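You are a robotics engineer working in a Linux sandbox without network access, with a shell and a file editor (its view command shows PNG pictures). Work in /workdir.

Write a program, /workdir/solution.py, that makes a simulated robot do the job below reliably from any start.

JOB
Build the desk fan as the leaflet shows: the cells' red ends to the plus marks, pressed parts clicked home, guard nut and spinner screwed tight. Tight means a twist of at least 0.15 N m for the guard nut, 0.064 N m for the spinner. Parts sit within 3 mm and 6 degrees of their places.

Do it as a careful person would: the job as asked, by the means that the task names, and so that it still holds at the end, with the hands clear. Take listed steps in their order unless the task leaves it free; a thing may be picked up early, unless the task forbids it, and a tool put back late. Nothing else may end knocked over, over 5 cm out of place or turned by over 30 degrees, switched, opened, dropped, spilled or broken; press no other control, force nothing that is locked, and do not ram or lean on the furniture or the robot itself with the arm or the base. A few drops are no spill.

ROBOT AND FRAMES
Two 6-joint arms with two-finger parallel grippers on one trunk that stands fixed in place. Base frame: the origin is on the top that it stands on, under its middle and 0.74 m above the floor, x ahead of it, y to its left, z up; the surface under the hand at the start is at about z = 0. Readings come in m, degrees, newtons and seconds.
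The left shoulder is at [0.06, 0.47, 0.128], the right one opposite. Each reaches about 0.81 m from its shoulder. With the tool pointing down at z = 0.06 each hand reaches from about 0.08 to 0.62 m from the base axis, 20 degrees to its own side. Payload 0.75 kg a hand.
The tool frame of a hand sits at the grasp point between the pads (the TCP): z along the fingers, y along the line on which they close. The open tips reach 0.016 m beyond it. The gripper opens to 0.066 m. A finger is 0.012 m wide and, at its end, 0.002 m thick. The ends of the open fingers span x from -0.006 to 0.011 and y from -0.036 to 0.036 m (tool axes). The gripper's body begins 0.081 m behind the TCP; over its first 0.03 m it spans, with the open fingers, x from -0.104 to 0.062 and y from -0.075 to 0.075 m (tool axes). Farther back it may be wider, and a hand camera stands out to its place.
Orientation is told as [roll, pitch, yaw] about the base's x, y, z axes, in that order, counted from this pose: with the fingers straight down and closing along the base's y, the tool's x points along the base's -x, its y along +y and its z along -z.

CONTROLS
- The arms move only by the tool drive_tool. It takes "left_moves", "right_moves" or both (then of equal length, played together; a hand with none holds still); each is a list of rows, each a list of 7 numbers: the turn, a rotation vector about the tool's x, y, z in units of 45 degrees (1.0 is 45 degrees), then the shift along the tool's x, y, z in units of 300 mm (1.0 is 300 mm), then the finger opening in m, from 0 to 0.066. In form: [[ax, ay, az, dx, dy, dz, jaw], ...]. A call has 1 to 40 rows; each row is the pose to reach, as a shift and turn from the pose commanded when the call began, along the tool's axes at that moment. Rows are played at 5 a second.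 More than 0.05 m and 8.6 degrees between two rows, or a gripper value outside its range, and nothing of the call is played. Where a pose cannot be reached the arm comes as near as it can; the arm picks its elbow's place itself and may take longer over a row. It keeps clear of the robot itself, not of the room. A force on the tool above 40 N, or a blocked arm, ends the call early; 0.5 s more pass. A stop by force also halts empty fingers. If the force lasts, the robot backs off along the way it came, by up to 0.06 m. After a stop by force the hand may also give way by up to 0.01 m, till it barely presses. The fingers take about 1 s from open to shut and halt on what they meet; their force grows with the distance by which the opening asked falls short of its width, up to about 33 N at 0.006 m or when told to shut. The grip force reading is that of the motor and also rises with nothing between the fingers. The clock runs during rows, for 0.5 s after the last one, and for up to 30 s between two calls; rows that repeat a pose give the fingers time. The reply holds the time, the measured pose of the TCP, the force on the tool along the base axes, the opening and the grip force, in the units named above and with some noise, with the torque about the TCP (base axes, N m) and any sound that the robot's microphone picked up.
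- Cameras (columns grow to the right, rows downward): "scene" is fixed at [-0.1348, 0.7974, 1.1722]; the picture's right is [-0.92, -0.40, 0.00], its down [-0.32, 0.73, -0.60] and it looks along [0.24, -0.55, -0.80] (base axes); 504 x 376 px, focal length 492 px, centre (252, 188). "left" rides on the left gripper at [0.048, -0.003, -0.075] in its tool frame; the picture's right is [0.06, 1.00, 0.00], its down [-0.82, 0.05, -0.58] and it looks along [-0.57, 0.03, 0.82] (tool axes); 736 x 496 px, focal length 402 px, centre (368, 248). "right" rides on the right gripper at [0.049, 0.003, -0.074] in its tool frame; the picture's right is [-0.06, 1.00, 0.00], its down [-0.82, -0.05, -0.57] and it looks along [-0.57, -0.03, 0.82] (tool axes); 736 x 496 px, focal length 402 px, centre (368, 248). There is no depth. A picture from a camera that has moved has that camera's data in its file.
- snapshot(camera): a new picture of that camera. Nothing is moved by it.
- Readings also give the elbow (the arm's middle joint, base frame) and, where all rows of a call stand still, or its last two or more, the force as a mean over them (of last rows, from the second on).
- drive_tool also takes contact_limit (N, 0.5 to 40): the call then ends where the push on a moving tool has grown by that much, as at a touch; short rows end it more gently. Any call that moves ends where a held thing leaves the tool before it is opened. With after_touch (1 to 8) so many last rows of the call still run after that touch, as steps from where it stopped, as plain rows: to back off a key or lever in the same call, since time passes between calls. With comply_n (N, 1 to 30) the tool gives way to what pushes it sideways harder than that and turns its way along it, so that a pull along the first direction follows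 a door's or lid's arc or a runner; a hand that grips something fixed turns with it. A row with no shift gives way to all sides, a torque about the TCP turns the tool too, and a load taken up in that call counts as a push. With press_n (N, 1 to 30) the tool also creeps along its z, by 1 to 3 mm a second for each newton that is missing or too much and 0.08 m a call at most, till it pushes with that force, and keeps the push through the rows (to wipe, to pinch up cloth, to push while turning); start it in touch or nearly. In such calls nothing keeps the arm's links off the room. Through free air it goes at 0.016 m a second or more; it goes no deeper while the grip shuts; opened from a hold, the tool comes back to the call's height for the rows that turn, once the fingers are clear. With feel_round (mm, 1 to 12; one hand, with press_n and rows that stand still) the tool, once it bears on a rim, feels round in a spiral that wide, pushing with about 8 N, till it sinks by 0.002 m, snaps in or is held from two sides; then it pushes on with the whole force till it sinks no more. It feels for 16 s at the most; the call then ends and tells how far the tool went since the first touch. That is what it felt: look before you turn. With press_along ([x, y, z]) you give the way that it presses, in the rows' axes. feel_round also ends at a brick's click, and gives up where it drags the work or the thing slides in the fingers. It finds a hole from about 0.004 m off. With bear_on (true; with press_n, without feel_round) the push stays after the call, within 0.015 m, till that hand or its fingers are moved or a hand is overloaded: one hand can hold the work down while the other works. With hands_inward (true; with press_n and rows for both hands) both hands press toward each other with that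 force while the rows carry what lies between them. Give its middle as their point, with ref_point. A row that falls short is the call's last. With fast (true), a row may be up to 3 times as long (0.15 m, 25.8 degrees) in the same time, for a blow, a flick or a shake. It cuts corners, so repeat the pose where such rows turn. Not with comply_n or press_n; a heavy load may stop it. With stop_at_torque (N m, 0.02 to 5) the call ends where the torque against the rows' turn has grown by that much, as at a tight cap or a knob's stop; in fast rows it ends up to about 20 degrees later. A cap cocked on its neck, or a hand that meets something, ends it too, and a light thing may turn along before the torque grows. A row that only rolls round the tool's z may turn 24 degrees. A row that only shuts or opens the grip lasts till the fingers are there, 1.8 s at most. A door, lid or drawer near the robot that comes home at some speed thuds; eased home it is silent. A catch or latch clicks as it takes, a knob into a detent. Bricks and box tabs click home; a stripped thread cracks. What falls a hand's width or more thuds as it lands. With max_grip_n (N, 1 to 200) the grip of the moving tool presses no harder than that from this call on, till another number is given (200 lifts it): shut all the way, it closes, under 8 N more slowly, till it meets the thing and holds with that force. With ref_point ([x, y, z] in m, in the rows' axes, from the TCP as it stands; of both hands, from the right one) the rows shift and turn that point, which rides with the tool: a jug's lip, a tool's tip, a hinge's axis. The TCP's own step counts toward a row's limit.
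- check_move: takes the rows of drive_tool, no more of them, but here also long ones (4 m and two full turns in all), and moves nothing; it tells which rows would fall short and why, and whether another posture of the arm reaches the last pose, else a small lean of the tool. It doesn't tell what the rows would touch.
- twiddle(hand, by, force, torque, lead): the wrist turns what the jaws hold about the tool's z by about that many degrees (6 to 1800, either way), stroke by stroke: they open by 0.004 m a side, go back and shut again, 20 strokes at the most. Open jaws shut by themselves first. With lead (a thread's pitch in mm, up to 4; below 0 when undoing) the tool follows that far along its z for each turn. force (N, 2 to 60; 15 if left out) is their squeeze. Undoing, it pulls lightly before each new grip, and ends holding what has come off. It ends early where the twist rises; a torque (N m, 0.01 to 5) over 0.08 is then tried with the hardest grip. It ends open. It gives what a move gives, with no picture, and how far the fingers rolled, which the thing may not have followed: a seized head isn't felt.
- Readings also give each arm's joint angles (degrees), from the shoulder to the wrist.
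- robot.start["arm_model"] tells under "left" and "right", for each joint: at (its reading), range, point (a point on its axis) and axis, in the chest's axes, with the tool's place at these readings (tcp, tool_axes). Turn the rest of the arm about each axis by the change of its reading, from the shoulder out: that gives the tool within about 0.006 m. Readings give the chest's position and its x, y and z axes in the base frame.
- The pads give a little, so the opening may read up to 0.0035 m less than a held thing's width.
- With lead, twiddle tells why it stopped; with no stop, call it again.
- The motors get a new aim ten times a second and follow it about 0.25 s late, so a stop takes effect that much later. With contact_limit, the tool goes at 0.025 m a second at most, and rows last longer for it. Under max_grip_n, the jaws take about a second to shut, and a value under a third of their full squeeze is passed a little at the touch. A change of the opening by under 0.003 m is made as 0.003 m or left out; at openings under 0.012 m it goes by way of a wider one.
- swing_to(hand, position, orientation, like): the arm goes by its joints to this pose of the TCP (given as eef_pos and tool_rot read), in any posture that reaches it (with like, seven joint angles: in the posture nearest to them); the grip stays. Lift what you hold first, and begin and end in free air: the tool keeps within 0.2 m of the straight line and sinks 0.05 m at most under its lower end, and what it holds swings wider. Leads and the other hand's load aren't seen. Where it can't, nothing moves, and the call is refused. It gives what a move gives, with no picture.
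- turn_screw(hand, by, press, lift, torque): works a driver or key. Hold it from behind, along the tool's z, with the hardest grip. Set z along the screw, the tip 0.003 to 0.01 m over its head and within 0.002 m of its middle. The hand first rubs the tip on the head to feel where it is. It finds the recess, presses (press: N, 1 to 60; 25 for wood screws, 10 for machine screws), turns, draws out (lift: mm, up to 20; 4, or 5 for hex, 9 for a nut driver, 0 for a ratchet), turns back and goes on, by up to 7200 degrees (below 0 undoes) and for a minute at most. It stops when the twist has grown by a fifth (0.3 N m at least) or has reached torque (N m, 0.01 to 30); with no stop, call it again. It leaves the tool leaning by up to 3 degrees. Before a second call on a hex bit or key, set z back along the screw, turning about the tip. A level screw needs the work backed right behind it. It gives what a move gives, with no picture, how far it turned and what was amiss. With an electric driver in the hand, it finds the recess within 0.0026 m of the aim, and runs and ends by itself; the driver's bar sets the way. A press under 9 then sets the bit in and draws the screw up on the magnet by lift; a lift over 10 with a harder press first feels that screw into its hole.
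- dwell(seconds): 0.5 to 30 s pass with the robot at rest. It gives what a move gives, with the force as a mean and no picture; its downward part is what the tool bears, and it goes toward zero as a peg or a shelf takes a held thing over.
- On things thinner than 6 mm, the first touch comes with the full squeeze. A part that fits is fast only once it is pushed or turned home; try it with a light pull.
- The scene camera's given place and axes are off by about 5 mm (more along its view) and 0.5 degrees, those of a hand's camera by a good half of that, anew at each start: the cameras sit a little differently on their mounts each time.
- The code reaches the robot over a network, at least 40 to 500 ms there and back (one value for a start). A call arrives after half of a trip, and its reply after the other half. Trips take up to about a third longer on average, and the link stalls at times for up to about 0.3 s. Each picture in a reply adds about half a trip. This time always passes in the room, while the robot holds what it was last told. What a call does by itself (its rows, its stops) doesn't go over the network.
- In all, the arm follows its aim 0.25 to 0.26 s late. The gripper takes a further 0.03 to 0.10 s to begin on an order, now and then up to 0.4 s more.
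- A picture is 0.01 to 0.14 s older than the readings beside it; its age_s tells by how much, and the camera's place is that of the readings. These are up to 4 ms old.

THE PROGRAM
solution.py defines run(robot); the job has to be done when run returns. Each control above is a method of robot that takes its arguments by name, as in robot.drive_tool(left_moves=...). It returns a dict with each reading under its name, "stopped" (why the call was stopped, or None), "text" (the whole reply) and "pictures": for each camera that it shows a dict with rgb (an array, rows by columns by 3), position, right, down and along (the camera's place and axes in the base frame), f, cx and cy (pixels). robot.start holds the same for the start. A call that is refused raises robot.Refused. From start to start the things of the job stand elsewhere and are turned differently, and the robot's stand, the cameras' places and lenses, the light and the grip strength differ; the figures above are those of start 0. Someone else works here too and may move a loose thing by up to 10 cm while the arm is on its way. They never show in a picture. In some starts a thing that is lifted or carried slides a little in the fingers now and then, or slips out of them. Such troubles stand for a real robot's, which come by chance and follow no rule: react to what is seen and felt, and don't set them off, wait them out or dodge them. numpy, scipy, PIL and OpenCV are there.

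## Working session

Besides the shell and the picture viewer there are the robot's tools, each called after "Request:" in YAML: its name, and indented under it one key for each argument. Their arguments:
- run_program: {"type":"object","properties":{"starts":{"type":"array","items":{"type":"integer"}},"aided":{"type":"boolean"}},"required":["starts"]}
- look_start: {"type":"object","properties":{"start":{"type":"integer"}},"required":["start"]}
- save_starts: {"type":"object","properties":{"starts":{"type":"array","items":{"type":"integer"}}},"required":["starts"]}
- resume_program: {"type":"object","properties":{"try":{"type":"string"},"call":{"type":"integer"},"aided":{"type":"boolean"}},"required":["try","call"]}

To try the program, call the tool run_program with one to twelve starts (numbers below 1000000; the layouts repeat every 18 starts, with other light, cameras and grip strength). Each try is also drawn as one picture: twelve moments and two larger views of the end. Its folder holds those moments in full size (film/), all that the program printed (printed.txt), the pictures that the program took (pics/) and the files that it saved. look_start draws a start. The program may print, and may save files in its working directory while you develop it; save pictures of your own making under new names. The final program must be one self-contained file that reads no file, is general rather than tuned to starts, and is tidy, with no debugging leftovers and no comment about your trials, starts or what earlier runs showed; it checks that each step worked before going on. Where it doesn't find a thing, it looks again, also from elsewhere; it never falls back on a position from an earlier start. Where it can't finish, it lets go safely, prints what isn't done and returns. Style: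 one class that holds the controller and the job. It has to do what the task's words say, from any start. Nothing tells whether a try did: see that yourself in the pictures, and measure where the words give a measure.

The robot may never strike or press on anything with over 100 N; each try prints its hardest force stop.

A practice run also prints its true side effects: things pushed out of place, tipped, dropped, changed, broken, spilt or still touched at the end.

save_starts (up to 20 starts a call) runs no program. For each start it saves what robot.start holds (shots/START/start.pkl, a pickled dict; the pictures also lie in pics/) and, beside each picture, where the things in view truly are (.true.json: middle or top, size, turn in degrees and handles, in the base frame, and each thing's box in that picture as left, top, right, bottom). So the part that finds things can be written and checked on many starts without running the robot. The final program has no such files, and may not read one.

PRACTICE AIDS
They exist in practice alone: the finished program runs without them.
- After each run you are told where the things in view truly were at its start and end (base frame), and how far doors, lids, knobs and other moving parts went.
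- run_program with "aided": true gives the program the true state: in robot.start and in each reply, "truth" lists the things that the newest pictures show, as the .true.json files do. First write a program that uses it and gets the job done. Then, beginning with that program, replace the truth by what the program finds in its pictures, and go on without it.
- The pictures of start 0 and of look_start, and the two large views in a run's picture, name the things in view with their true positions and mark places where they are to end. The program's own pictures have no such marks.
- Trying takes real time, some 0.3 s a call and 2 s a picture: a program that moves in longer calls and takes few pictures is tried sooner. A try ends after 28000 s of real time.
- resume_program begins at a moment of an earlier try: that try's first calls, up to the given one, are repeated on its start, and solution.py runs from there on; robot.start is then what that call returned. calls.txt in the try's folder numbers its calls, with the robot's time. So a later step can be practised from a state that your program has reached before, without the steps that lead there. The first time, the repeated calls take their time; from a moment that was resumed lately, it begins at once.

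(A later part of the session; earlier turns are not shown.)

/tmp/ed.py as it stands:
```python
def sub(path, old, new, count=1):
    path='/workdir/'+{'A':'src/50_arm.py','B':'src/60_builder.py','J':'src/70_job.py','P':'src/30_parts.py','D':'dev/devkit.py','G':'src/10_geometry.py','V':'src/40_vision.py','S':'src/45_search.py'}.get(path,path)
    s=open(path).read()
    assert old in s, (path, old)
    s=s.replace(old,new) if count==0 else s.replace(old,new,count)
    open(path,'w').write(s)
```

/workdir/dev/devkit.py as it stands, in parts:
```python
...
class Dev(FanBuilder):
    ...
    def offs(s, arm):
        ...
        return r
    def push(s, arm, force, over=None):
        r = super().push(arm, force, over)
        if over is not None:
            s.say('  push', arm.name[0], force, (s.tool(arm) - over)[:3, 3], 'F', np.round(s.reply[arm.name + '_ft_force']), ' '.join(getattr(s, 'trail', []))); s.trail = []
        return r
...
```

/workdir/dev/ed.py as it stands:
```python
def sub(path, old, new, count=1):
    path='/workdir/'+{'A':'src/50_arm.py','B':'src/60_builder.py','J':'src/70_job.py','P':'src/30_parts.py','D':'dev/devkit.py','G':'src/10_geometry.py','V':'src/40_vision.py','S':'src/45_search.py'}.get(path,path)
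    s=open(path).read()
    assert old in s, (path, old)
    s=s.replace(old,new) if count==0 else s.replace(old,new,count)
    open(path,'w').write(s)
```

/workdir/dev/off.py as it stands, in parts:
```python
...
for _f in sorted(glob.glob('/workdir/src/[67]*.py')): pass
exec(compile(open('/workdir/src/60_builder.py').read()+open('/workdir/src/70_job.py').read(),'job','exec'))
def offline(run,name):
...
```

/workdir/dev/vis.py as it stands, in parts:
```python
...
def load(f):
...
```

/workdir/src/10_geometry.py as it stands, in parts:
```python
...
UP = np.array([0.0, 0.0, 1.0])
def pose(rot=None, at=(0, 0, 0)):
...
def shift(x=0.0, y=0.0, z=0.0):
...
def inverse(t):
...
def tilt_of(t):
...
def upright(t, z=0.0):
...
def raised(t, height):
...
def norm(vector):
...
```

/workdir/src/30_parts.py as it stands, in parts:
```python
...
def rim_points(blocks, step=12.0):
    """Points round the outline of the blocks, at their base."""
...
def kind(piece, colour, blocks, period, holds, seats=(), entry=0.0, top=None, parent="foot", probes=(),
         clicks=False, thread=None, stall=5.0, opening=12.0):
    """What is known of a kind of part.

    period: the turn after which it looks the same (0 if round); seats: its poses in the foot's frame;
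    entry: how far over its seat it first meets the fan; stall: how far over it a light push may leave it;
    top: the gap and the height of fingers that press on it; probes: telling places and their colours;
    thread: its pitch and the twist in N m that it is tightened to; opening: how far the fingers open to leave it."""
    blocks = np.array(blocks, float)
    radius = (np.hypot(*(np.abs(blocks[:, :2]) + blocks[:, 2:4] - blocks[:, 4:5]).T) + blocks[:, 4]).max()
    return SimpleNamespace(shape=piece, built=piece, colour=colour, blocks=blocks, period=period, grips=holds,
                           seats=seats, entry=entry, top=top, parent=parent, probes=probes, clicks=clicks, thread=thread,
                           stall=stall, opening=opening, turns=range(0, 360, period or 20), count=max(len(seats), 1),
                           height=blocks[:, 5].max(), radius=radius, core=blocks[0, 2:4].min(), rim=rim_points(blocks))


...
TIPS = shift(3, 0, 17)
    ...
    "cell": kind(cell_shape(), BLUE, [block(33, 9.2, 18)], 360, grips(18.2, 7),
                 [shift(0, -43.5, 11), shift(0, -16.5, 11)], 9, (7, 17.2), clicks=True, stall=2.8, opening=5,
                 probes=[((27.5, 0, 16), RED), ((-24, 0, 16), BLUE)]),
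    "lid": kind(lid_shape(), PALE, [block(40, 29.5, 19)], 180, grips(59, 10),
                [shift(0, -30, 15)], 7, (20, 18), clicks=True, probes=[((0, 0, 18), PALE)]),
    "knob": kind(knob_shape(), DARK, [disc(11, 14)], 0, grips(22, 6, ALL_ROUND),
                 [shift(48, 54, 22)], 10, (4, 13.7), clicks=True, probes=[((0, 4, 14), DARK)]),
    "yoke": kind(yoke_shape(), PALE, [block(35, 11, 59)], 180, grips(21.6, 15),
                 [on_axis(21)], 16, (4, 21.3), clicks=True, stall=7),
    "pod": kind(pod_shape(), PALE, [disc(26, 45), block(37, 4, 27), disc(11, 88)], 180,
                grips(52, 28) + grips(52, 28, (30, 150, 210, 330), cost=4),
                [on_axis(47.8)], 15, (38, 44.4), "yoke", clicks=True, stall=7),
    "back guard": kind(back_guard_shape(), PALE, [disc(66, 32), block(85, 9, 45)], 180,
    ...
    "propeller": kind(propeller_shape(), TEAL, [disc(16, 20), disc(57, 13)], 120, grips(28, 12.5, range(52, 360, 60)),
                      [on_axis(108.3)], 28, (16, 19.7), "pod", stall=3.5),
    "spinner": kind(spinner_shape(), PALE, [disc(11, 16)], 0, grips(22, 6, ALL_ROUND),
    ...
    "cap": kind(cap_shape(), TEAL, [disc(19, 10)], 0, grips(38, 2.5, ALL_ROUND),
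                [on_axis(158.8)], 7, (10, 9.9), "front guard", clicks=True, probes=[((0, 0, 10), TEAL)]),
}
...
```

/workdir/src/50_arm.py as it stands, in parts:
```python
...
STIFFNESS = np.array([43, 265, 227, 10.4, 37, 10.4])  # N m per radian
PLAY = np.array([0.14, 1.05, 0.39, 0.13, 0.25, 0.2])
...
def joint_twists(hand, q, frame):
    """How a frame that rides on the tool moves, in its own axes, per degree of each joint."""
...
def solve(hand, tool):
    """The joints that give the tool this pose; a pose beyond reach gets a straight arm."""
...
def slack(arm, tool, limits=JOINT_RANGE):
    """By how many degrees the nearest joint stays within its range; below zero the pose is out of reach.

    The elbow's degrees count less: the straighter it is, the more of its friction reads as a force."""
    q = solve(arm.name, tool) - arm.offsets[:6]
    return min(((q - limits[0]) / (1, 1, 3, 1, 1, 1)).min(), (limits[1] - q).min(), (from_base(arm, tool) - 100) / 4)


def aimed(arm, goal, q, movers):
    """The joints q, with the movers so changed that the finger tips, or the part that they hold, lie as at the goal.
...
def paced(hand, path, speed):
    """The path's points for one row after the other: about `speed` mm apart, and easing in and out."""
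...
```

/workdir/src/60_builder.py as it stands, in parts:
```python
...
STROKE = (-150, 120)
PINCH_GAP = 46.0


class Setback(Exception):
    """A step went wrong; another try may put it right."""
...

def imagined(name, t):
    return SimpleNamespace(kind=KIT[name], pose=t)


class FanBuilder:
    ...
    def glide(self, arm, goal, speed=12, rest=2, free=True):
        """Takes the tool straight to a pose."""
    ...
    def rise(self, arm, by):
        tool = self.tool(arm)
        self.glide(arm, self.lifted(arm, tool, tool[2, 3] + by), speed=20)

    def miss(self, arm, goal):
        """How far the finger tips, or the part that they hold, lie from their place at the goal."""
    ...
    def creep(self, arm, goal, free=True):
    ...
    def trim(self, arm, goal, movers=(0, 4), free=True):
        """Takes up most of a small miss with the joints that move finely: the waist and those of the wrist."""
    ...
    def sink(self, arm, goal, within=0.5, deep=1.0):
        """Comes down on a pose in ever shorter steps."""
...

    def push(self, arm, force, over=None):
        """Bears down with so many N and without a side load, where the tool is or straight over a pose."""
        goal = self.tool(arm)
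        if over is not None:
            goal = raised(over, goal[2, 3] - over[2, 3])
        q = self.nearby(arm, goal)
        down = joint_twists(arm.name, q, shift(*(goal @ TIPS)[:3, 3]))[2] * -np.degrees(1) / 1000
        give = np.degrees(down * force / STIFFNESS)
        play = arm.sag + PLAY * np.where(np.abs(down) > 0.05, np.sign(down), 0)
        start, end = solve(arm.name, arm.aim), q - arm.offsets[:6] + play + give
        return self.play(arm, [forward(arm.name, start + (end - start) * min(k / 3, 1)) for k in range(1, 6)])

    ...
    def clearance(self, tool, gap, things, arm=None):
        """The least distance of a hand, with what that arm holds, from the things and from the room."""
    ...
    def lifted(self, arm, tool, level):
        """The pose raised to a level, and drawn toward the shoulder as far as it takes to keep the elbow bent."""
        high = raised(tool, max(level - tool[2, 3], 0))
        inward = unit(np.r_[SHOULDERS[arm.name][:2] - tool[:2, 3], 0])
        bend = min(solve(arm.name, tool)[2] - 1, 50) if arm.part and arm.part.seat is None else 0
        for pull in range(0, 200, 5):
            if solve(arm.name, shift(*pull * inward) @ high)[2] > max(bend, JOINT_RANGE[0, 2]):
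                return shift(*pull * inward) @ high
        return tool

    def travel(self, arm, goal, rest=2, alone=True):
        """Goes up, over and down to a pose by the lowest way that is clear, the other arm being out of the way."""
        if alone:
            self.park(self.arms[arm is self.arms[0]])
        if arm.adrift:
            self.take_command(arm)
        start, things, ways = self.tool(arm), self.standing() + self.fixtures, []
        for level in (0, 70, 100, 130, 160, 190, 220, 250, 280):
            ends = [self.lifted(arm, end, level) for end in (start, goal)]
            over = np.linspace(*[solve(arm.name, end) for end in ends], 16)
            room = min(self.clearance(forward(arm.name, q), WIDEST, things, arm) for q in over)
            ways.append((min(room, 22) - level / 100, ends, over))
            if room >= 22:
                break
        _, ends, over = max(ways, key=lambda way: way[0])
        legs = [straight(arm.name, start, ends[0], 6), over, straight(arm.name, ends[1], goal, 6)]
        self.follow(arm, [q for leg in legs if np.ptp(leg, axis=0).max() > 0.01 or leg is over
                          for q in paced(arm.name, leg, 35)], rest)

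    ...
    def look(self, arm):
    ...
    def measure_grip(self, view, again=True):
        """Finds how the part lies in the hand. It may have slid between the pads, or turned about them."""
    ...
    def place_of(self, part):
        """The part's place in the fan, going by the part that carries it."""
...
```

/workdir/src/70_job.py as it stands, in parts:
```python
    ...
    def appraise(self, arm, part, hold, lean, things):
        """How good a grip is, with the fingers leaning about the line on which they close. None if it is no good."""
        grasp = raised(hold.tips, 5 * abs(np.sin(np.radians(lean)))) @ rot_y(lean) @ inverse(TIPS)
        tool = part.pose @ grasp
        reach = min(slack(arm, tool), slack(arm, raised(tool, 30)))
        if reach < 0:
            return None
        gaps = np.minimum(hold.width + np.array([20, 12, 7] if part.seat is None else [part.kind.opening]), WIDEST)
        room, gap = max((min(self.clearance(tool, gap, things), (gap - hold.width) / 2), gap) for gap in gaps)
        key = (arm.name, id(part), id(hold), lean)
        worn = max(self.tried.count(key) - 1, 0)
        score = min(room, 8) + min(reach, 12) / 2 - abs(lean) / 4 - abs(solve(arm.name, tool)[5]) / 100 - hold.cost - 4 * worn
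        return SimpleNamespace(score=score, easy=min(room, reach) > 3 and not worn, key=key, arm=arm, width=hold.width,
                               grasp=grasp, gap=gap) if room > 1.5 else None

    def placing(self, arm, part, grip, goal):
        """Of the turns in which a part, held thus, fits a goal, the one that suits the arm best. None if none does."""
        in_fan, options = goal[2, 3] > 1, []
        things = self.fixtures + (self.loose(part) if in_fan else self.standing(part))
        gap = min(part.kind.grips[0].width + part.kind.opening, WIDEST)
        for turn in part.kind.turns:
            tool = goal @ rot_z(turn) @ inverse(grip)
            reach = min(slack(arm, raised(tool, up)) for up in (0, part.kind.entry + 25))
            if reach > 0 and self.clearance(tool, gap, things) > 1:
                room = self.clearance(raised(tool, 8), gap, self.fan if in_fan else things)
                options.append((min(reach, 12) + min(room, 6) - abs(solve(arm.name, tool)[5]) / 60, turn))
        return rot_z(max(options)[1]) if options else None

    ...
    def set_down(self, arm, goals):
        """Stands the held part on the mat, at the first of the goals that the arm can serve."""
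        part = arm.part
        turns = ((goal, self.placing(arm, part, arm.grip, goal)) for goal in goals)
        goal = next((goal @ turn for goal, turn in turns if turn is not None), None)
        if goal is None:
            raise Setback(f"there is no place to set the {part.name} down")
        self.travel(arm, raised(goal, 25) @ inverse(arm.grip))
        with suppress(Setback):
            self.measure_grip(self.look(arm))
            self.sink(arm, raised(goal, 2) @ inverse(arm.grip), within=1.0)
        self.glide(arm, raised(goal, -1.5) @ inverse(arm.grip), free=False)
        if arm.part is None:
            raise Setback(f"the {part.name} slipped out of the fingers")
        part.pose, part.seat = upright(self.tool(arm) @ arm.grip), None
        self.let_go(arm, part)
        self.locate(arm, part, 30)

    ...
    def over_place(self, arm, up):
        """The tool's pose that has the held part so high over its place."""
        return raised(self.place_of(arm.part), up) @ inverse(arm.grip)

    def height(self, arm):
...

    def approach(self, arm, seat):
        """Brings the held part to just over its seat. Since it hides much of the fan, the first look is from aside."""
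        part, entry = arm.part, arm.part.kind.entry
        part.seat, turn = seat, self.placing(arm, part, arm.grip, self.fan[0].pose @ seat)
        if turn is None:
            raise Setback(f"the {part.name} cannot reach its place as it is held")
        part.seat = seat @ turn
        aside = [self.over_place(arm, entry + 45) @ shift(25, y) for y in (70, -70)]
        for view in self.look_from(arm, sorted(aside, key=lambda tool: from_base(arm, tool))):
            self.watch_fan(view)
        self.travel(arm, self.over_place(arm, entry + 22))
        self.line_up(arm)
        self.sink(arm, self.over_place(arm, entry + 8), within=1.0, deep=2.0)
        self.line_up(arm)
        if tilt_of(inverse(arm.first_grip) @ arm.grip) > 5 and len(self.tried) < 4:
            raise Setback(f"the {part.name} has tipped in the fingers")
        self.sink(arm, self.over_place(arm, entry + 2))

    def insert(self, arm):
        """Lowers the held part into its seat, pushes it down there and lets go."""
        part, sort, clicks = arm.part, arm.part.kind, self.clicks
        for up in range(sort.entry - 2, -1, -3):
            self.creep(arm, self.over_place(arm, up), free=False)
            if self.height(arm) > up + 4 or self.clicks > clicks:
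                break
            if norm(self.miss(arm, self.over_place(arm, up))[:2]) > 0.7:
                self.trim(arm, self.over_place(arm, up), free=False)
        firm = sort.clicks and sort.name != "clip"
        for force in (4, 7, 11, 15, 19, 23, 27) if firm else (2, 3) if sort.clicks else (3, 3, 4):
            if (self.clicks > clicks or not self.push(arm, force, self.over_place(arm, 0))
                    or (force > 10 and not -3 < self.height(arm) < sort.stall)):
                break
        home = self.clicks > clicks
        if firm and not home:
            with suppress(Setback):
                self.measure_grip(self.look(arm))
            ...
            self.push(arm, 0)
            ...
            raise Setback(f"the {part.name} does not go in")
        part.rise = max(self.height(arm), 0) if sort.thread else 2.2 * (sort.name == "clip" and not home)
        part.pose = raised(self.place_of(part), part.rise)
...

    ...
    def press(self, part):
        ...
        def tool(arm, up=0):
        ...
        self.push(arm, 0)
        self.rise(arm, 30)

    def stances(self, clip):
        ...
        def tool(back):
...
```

```bash
cd /workdir/dev; python pushstat.py 028 029 | tail -10 | cut -c1-420; cat > /tmp/e.py <<'E'
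from ed import sub
# --- kinds
sub('P','''         clicks=False, thread=None, stall=5.0, opening=12.0):''','''         clicks=False, force=3, spring=0.0, thread=None, stall=5.0, opening=12.0):''')
sub('P','''    top: the gap and the height of fingers that press on it; probes: telling places and their colours;
''','''    top: the gap and the height of fingers that press on it; probes: telling places and their colours;
    force: the hardest push in N that it gets while it is held; spring: how far a spring at its -x end has to give;
''')
sub('P','''clicks=clicks, thread=thread,
                           stall=stall, opening=opening, turns=range(0, 360, period or 20), count=max(len(seats), 1),
                           height=blocks[:, 5].max(), radius=radius, core=blocks[0, 2:4].min(), rim=rim_points(blocks))''',
'''clicks=clicks, force=force,
                           spring=spring, thread=thread, stall=stall, opening=opening, turns=range(0, 360, period or 20),
                           count=max(len(seats), 1), height=blocks[:, 5].max(), radius=radius,
                           core=blocks[0, 2:4].min(), rim=rim_points(blocks))''')
sub('P','''[shift(0, -43.5, 11), shift(0, -16.5, 11)], 9, (7, 17.2), clicks=True, stall=2.8, opening=5,
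                 probes=''','''[shift(0, -43.5, 11), shift(0, -16.5, 11)], 11, (7, 17.2), clicks=True, force=15, spring=0.9, stall=8,
                 opening=5, probes=''')
sub('P','''7, (20, 18), clicks=True, probes''','''7, (20, 18), clicks=True, force=23, probes''')
sub('P','''10, (4, 13.7), clicks=True, probes''','''10, (4, 13.7), clicks=True, force=23, probes''')
sub('P','''16, (4, 21.3), clicks=True, stall=7)''','''16, (4, 21.3), clicks=True, force=27, stall=7)''')
sub('P','''"yoke", clicks=True, stall=7)''','''"yoke", clicks=True, force=27, stall=7)''')
sub('P','''28, (16, 19.7), "pod", stall=3.5)''','''28, (16, 19.7), "pod", stall=6)''')
sub('P','''"front guard", clicks=True, probes''','''"front guard", clicks=True, force=23, probes''')
# --- push with a side load
sub('B','''    def push(self, arm, force, over=None):
        """Bears down with so many N and without a side load, where the tool is or straight over a pose."""''',
'''    def push(self, arm, force, over=None, along=-UP):
        """Bears down with so many N, where the tool is or straight over a pose. Only `along` makes for a side load."""''')
sub('B','''        down = joint_twists(arm.name, q, shift(*(goal @ TIPS)[:3, 3]))[2] * -np.degrees(1) / 1000
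        give = np.degrees(down * force / STIFFNESS)
        play = arm.sag + PLAY * np.where(np.abs(down) > 0.05, np.sign(down), 0)
''','''        levers = along @ joint_twists(arm.name, q, shift(*(goal @ TIPS)[:3, 3]))[:3] * np.degrees(1) / 1000
        give = np.degrees(levers * force / STIFFNESS)
        play = arm.sag + PLAY * np.where(np.abs(levers) > 0.05, np.sign(levers), 0)
''')
# --- heavy foot
sub('B','''PINCH_GAP = 46.0
''','''PINCH_GAP = 46.0
# With a straighter elbow, the shoulder's friction under the weight of the foot reads as an overload.
LOADED_ELBOW = 66.0
''')
sub('B','''def imagined(name, t):''','''def loaded(arm):
    return arm.part is not None and arm.part.name == "foot"


def tipped(arm):
    """By how many degrees the held part has turned between the pads."""
    return tilt_of(inverse(arm.first_grip) @ arm.grip)


def imagined(name, t):''')
sub('B','''        self.glide(arm, self.lifted(arm, tool, tool[2, 3] + by), speed=20)''','''        self.glide(arm, self.lifted(arm, tool, tool[2, 3] + by), speed=8 if loaded(arm) else 20)''')
sub('B','''        bend = min(solve(arm.name, tool)[2] - 1, 50) if arm.part and arm.part.seat is None else 0
''','''        carrying = arm.part and arm.part.seat is None
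        bend = min(solve(arm.name, tool)[2] - 1, LOADED_ELBOW if loaded(arm) else 50) if carrying else 0
''')
sub('B','''for q in paced(arm.name, leg, 35)], rest)''','''for q in paced(arm.name, leg, 15 if loaded(arm) else 35)], rest)''')
sub('J','''        worn = max(self.tried.count(key) - 1, 0)
        score = min(room, 8) + min(reach, 12) / 2 - abs(lean) / 4 - abs(solve(arm.name, tool)[5]) / 100 - hold.cost - 4 * worn
        return SimpleNamespace(score=score, easy=min(room, reach) > 3 and not worn, key=key, arm=arm, width=hold.width,
''','''        q = solve(arm.name, tool)
        flaws = 4 * max(self.tried.count(key) - 1, 0) + max(LOADED_ELBOW - q[2], 0) / 2 * (part.name == "foot")
        score = min(room, 8) + min(reach, 12) / 2 - abs(lean) / 4 - abs(q[5]) / 100 - hold.cost - flaws
        return SimpleNamespace(score=score, easy=min(room, reach) > 3 and not flaws, key=key, arm=arm, width=hold.width,
''')
sub('J','''                self.rise(arm, 30)
        if self.last_seen''','''                with suppress(Setback):
                    self.rise(arm, 30)
        if self.last_seen''')
# --- placing margin
sub('J','''        """Of the turns in which a part, held thus, fits a goal, the one that suits the arm best. None if none does."""
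        in_fan, options = goal[2, 3] > 1, []
''','''        """Of the turns in which a part, held thus, fits a goal, the one that suits the arm best. None if none does.

        A plan keeps more to spare than is needed once the part is in the hand."""
        in_fan, spare, options = goal[2, 3] > 1, -2 * (arm.part is part), []
''')
sub('J','''            if reach > 0 and self.clearance(tool, gap, things) > 1:''','''            if reach > spare and self.clearance(tool, gap, things) > 1 + spare:''')
# --- set down
sub('J','''        """Stands the held part on the mat, at the first of the goals that the arm can serve."""
        part = arm.part
        turns = ((goal, self.placing(arm, part, arm.grip, goal)) for goal in goals)
''','''        """Stands the held part on the mat, at the first of the goals that the arm can serve.

        A part that has swung between the pads swings back as it meets the mat."""
        def grip():
            return arm.first_grip if tipped(arm) > 12 else arm.grip

        part = arm.part
        turns = ((goal, self.placing(arm, part, grip(), goal)) for goal in goals)
''')
sub('J','''        self.travel(arm, raised(goal, 25) @ inverse(arm.grip))
        with suppress(Setback):
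            self.measure_grip(self.look(arm))
            self.sink(arm, raised(goal, 2) @ inverse(arm.grip), within=1.0)
        self.glide(arm, raised(goal, -1.5) @ inverse(arm.grip), free=False)
        if arm.part is None:
            raise Setback(f"the {part.name} slipped out of the fingers")
        part.pose, part.seat = upright(self.tool(arm) @ arm.grip), None
''','''        self.travel(arm, raised(goal, 25) @ inverse(grip()))
        with suppress(Setback):
            self.measure_grip(self.look(arm))
            self.sink(arm, raised(goal, 2) @ inverse(grip()), within=1.0)
        if arm.part is None:
            raise Setback(f"the {part.name} slipped out of the fingers")
        self.glide(arm, raised(goal, -1.5) @ inverse(grip()), free=False)
        part.pose, part.seat = upright(self.tool(arm) @ grip()), None
''')
# --- approach / insert
sub('J','''        """The tool's pose that has the held part so high over its place."""
        return raised(self.place_of(arm.part), up) @ inverse(arm.grip)
''','''        """The tool's pose that has the held part so high over its place, and there clear of its spring."""
        return self.place_of(arm.part) @ shift(arm.part.kind.spring * (up > 0), 0, up) @ inverse(arm.grip)
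''')
sub('J','''    def approach(self, arm, seat):
        """Brings the held part to just over its seat. Since it hides much of the fan, the first look is from aside."""
        part, entry = arm.part, arm.part.kind.entry
''','''    def check_level(self, arm):
        if tipped(arm) > 3 + 2 * len(self.tried):
            raise Setback(f"the {arm.part.name} has tipped in the fingers")

    def approach(self, arm, seat):
        """Brings the held part to just over its seat. Since it hides much of the fan, the first look is from aside."""
        self.check_level(arm)
        part, entry = arm.part, arm.part.kind.entry
''')
sub('J','''        if tilt_of(inverse(arm.first_grip) @ arm.grip) > 5 and len(self.tried) < 4:
            raise Setback(f"the {part.name} has tipped in the fingers")
''','''        self.check_level(arm)
''')
s=open('/workdir/src/70_job.py').read()
a=s.index('    def insert(self, arm):'); b=s.index('        part.rise = max(self.height(arm), 0) if sort.thread')
s=s[:a]+'''    def lower(self, arm):
        """Works the held part down toward its seat, until it is there or gets no further."""
        clicks, lowest, stalls = self.clicks, self.height(arm), 0
        while self.clicks == clicks and lowest > 1.5 and stalls < 3:
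            goal = self.over_place(arm, max(self.height(arm) - 4 - stalls, 0.5))
            self.creep(arm, goal, free=False)
            if norm(self.miss(arm, goal)[:2]) > 0.7:
                self.trim(arm, goal, free=False)
            lowest, stalls = (self.height(arm), 0) if self.height(arm) < lowest - 0.8 else (lowest, stalls + 1)

    def bear_down(self, arm):
        """Pushes on the held part, and harder whenever it stops, until it clicks or has had what its kind takes."""
        sort, clicks, force = arm.part.kind, self.clicks, 3
        while self.clicks == clicks and force <= sort.force:
            before = self.height(arm)
            along = -UP - 0.35 * (sort.spring > 0 and force > 3) * self.place_of(arm.part)[:3, 0]
            if not self.push(arm, force, self.over_place(arm, 0.5 * (force == 3)), along):
                return
            if self.height(arm) < -4 or (force > 10 and self.height(arm) > sort.stall):
                return
            force += 4 * (self.height(arm) > before - 1.5)

    def insert(self, arm):
        """Lowers the held part into its seat, pushes it down there and lets go."""
        part, sort, clicks = arm.part, arm.part.kind, self.clicks
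        self.lower(arm)
        if self.clicks == clicks:
            self.bear_down(arm)
        home = self.clicks > clicks
        if sort.force > 10 and not home:
            with suppress(Setback):
                self.measure_grip(self.look(arm))
        if not home and (sort.spring or self.height(arm) > sort.stall):
            self.push(arm, 0)
            self.rise(arm, sort.entry + 15)
            raise Setback(f"the {part.name} does not go in")
'''+s[b:]
open('/workdir/src/70_job.py','w').write(s)
sub('D','''    def push(s, arm, force, over=None):
        r = super().push(arm, force, over)''','''    def push(s, arm, force, over=None, along=-UP):
        r = super().push(arm, force, over, along)''')
sub('D','''(s.tool(arm) - over)[:3, 3], 'F',''','''s.offs(arm) if s.offs(arm) is not None else (s.tool(arm) - over)[:3, 3], 'F',''')
E
PYTHONPATH=. python /tmp/e.py; grep -n "UP =" ../src/10*.py; cat ../src/10_geometry.py | sed -n 1,117p
```

```text
propeller
   226: 0.5 0.5 0.5 | 229: 1.1 -0.1 -0.1 | 231: 2.6 1.0 0.3 | 239: 0.1 0.1 0.2 | 252: 0.4 0.4 0.3 | 258: 25.6 23.4 18.6 FAIL | 258: 29.2 28.0 26.1 FAIL | 258: 28.3 27.8 26.6 FAIL | 258: 3.0 3.0 2.9 | 261: 0.2 0.2 0.2 | 264: 0.1 0.1 0.1 | 266: 1.5 1.5 1.5 | 269: 0.8 0.8 0.8
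spinner
   226: 5.2 5.2 5.2 | 229: 10.2 8.5 6.2 | 231: 4.4 4.3 4.3 | 239: 4.3 4.3 4.3 | 252: 5.2 5.2 5.2 | 258: 5.7 5.8 5.8 | 261: 10.6 9.3 6.8 | 264: 8.4 7.9 4.9 | 266: 6.3 6.2 6.3 | 269: 4.9 4.9 5.0
frontguard
   226: 0.9 0.8 0.3 | 229: 0.5 0.0 -0.0 | 231: 0.2 0.1 0.0 | 239: 0.0 -0.1 -0.0 | 252: -0.1 -0.1 -0.1 | 258: 1.4 1.4 1.3 | 261: 0.4 0.4 0.3 | 264: 0.1 0.1 0.1 | 266: 2.2 1.2 1.2 | 269: -0.0 -0.0 -0.0
clip
   226: 2.9 2.5 * | 226: 2.2 1.9 * | 229: 3.6 2.4 * | 229: 1.9 1.8 * | 231: 1.6 1.4 * | 231: 6.7 5.0 * | 239: 0.7 0.7 * | 239: 1.4 1.1 * | 252: 7.9 7.4 FAIL | 252: 2.3 1.9 * | 252: 1.6 1.5 * | 258: 2.4 2.3 * | 258: 8.2 8.1 FAIL | 258: 2.7 2.6 * | 261: 9.6 8.6 FAIL | 261: 2.3 2.1 * | 261: 1.9 1.6 * | 264: 1.6 1.6 * | 264: 6.1 3.1 * | 266: 1.4 1.3 * | 266: 3.4 3.1 * | 269: 2.6 2.5 * | 269: 6.8 5.1 *
cap
   226: -0.1 | 229: 0.7 0.1 * -0.3 | 231: -0.4 | 239: 0.5 * -0.6 | 252: 0.8 | 258: 2.5 | 261: 2.0 * 1.0 | 264: 1.8 * 0.9 | 266: 9.0 4.0 * 2.1 | 269: 0.6
16:UP = np.array([0.0, 0.0, 1.0])
"""Builds the desk fan with two arms, guided by the hand cameras.

Lengths are in mm and angles in degrees, unless a name says otherwise. A pose is a 4 x 4 matrix.
"""
from contextlib import suppress
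from itertools import chain, product
from types import SimpleNamespace

import cv2
import numpy as np
from scipy.spatial import ConvexHull
from scipy.spatial.transform import Rotation

# ---------------------------------------------------------------- poses

UP = np.array([0.0, 0.0, 1.0])


def pose(rot=None, at=(0, 0, 0)):
    out = np.eye(4)
    if rot is not None:
        out[:3, :3] = rot
    out[:3, 3] = at
    return out


def shift(x=0.0, y=0.0, z=0.0):
    return pose(at=(x, y, z))


def spin(vector):
    """The turn given by a rotation vector."""
    return pose(cv2.Rodrigues(np.radians(np.asarray(vector, float)))[0])


def rot_x(angle):
    return spin((angle, 0, 0))


def rot_y(angle):
    return spin((0, angle, 0))


def rot_z(angle):
    return spin((0, 0, angle))


def inverse(t):
    return pose(t[:3, :3].T, -t[:3, :3].T @ t[:3, 3])


def carry(t, points):
    return np.asarray(points, float) @ t[:3, :3].T + t[:3, 3]


def turn_of(t):
    axis = np.array([t[2, 1] - t[1, 2], t[0, 2] - t[2, 0], t[1, 0] - t[0, 1]]) / 2
    cosine = (t[0, 0] + t[1, 1] + t[2, 2] - 1) / 2
    if cosine < -0.99:
        return np.degrees(Rotation.from_matrix(t[:3, :3]).as_rotvec())
    return np.degrees(axis / np.sinc(np.arctan2(norm(axis), cosine) / np.pi))


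def twist_of(t):
    """A pose as six numbers: its shift and its rotation vector."""
    return np.concatenate([t[:3, 3], turn_of(t)])


def from_twist(six):
    return pose(spin(six[3:])[:3, :3], six[:3])


def yaw_of(t):
    return np.degrees(np.arctan2(t[1, 0] - t[0, 1], t[0, 0] + t[1, 1]))


def bearing(vector):
    return np.degrees(np.arctan2(vector[1], vector[0]))


def tilt_of(t):
    return np.degrees(np.arccos(np.clip(t[2, 2], -1, 1)))


def adjoint(t):
    """Carries a small twist from the frame t to the frame in which t is given."""
    out, (x, y, z) = np.zeros((6, 6)), np.radians(t[:3, 3])
    out[:3, :3] = out[3:, 3:] = t[:3, :3]
    out[:3, 3:] = np.array([[0, -z, y], [z, 0, -x], [-y, x, 0]]) @ t[:3, :3]
    return out


def upright(t, z=0.0):
    return shift(*t[:2, 3], z) @ rot_z(yaw_of(t))


def raised(t, height):
    return shift(z=height) @ t


def wrap(angle, period=360.0):
    return (angle + period / 2) % period - period / 2


def unit(vectors):
    vectors = np.asarray(vectors, float)
    return vectors / np.maximum(np.linalg.norm(vectors, axis=-1, keepdims=True), 1e-9)


def ramp(value, zero, one):
    return np.clip((value - zero) / (one - zero), 0, 1)


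def norm(vector):
    return float(np.linalg.norm(vector))
```

```bash
cd /workdir; wc -l src/*.py; cat dev/build.sh
```

```text
   117 src/10_geometry.py
   144 src/20_solids.py
   223 src/30_parts.py
   231 src/40_vision.py
   196 src/45_search.py
   203 src/50_arm.py
   519 src/60_builder.py
   505 src/70_job.py
     2 src/80_run.py
  2140 total
#!/bin/bash
# usage: build.sh            -> final program
#        build.sh dev [RUN/cp_name]  -> logging build (resuming from a checkpoint if given)
cd /workdir
if [ -n "$1" ]; then (cat src/[1-7]*.py dev/devkit.py; echo "RESUME = '$2'"; [ -n "$3" ] && cat dev/$3) > solution.py; else cat src/[1-8]*.py > solution.py; fi
python -m py_compile solution.py && wc -l solution.py
```

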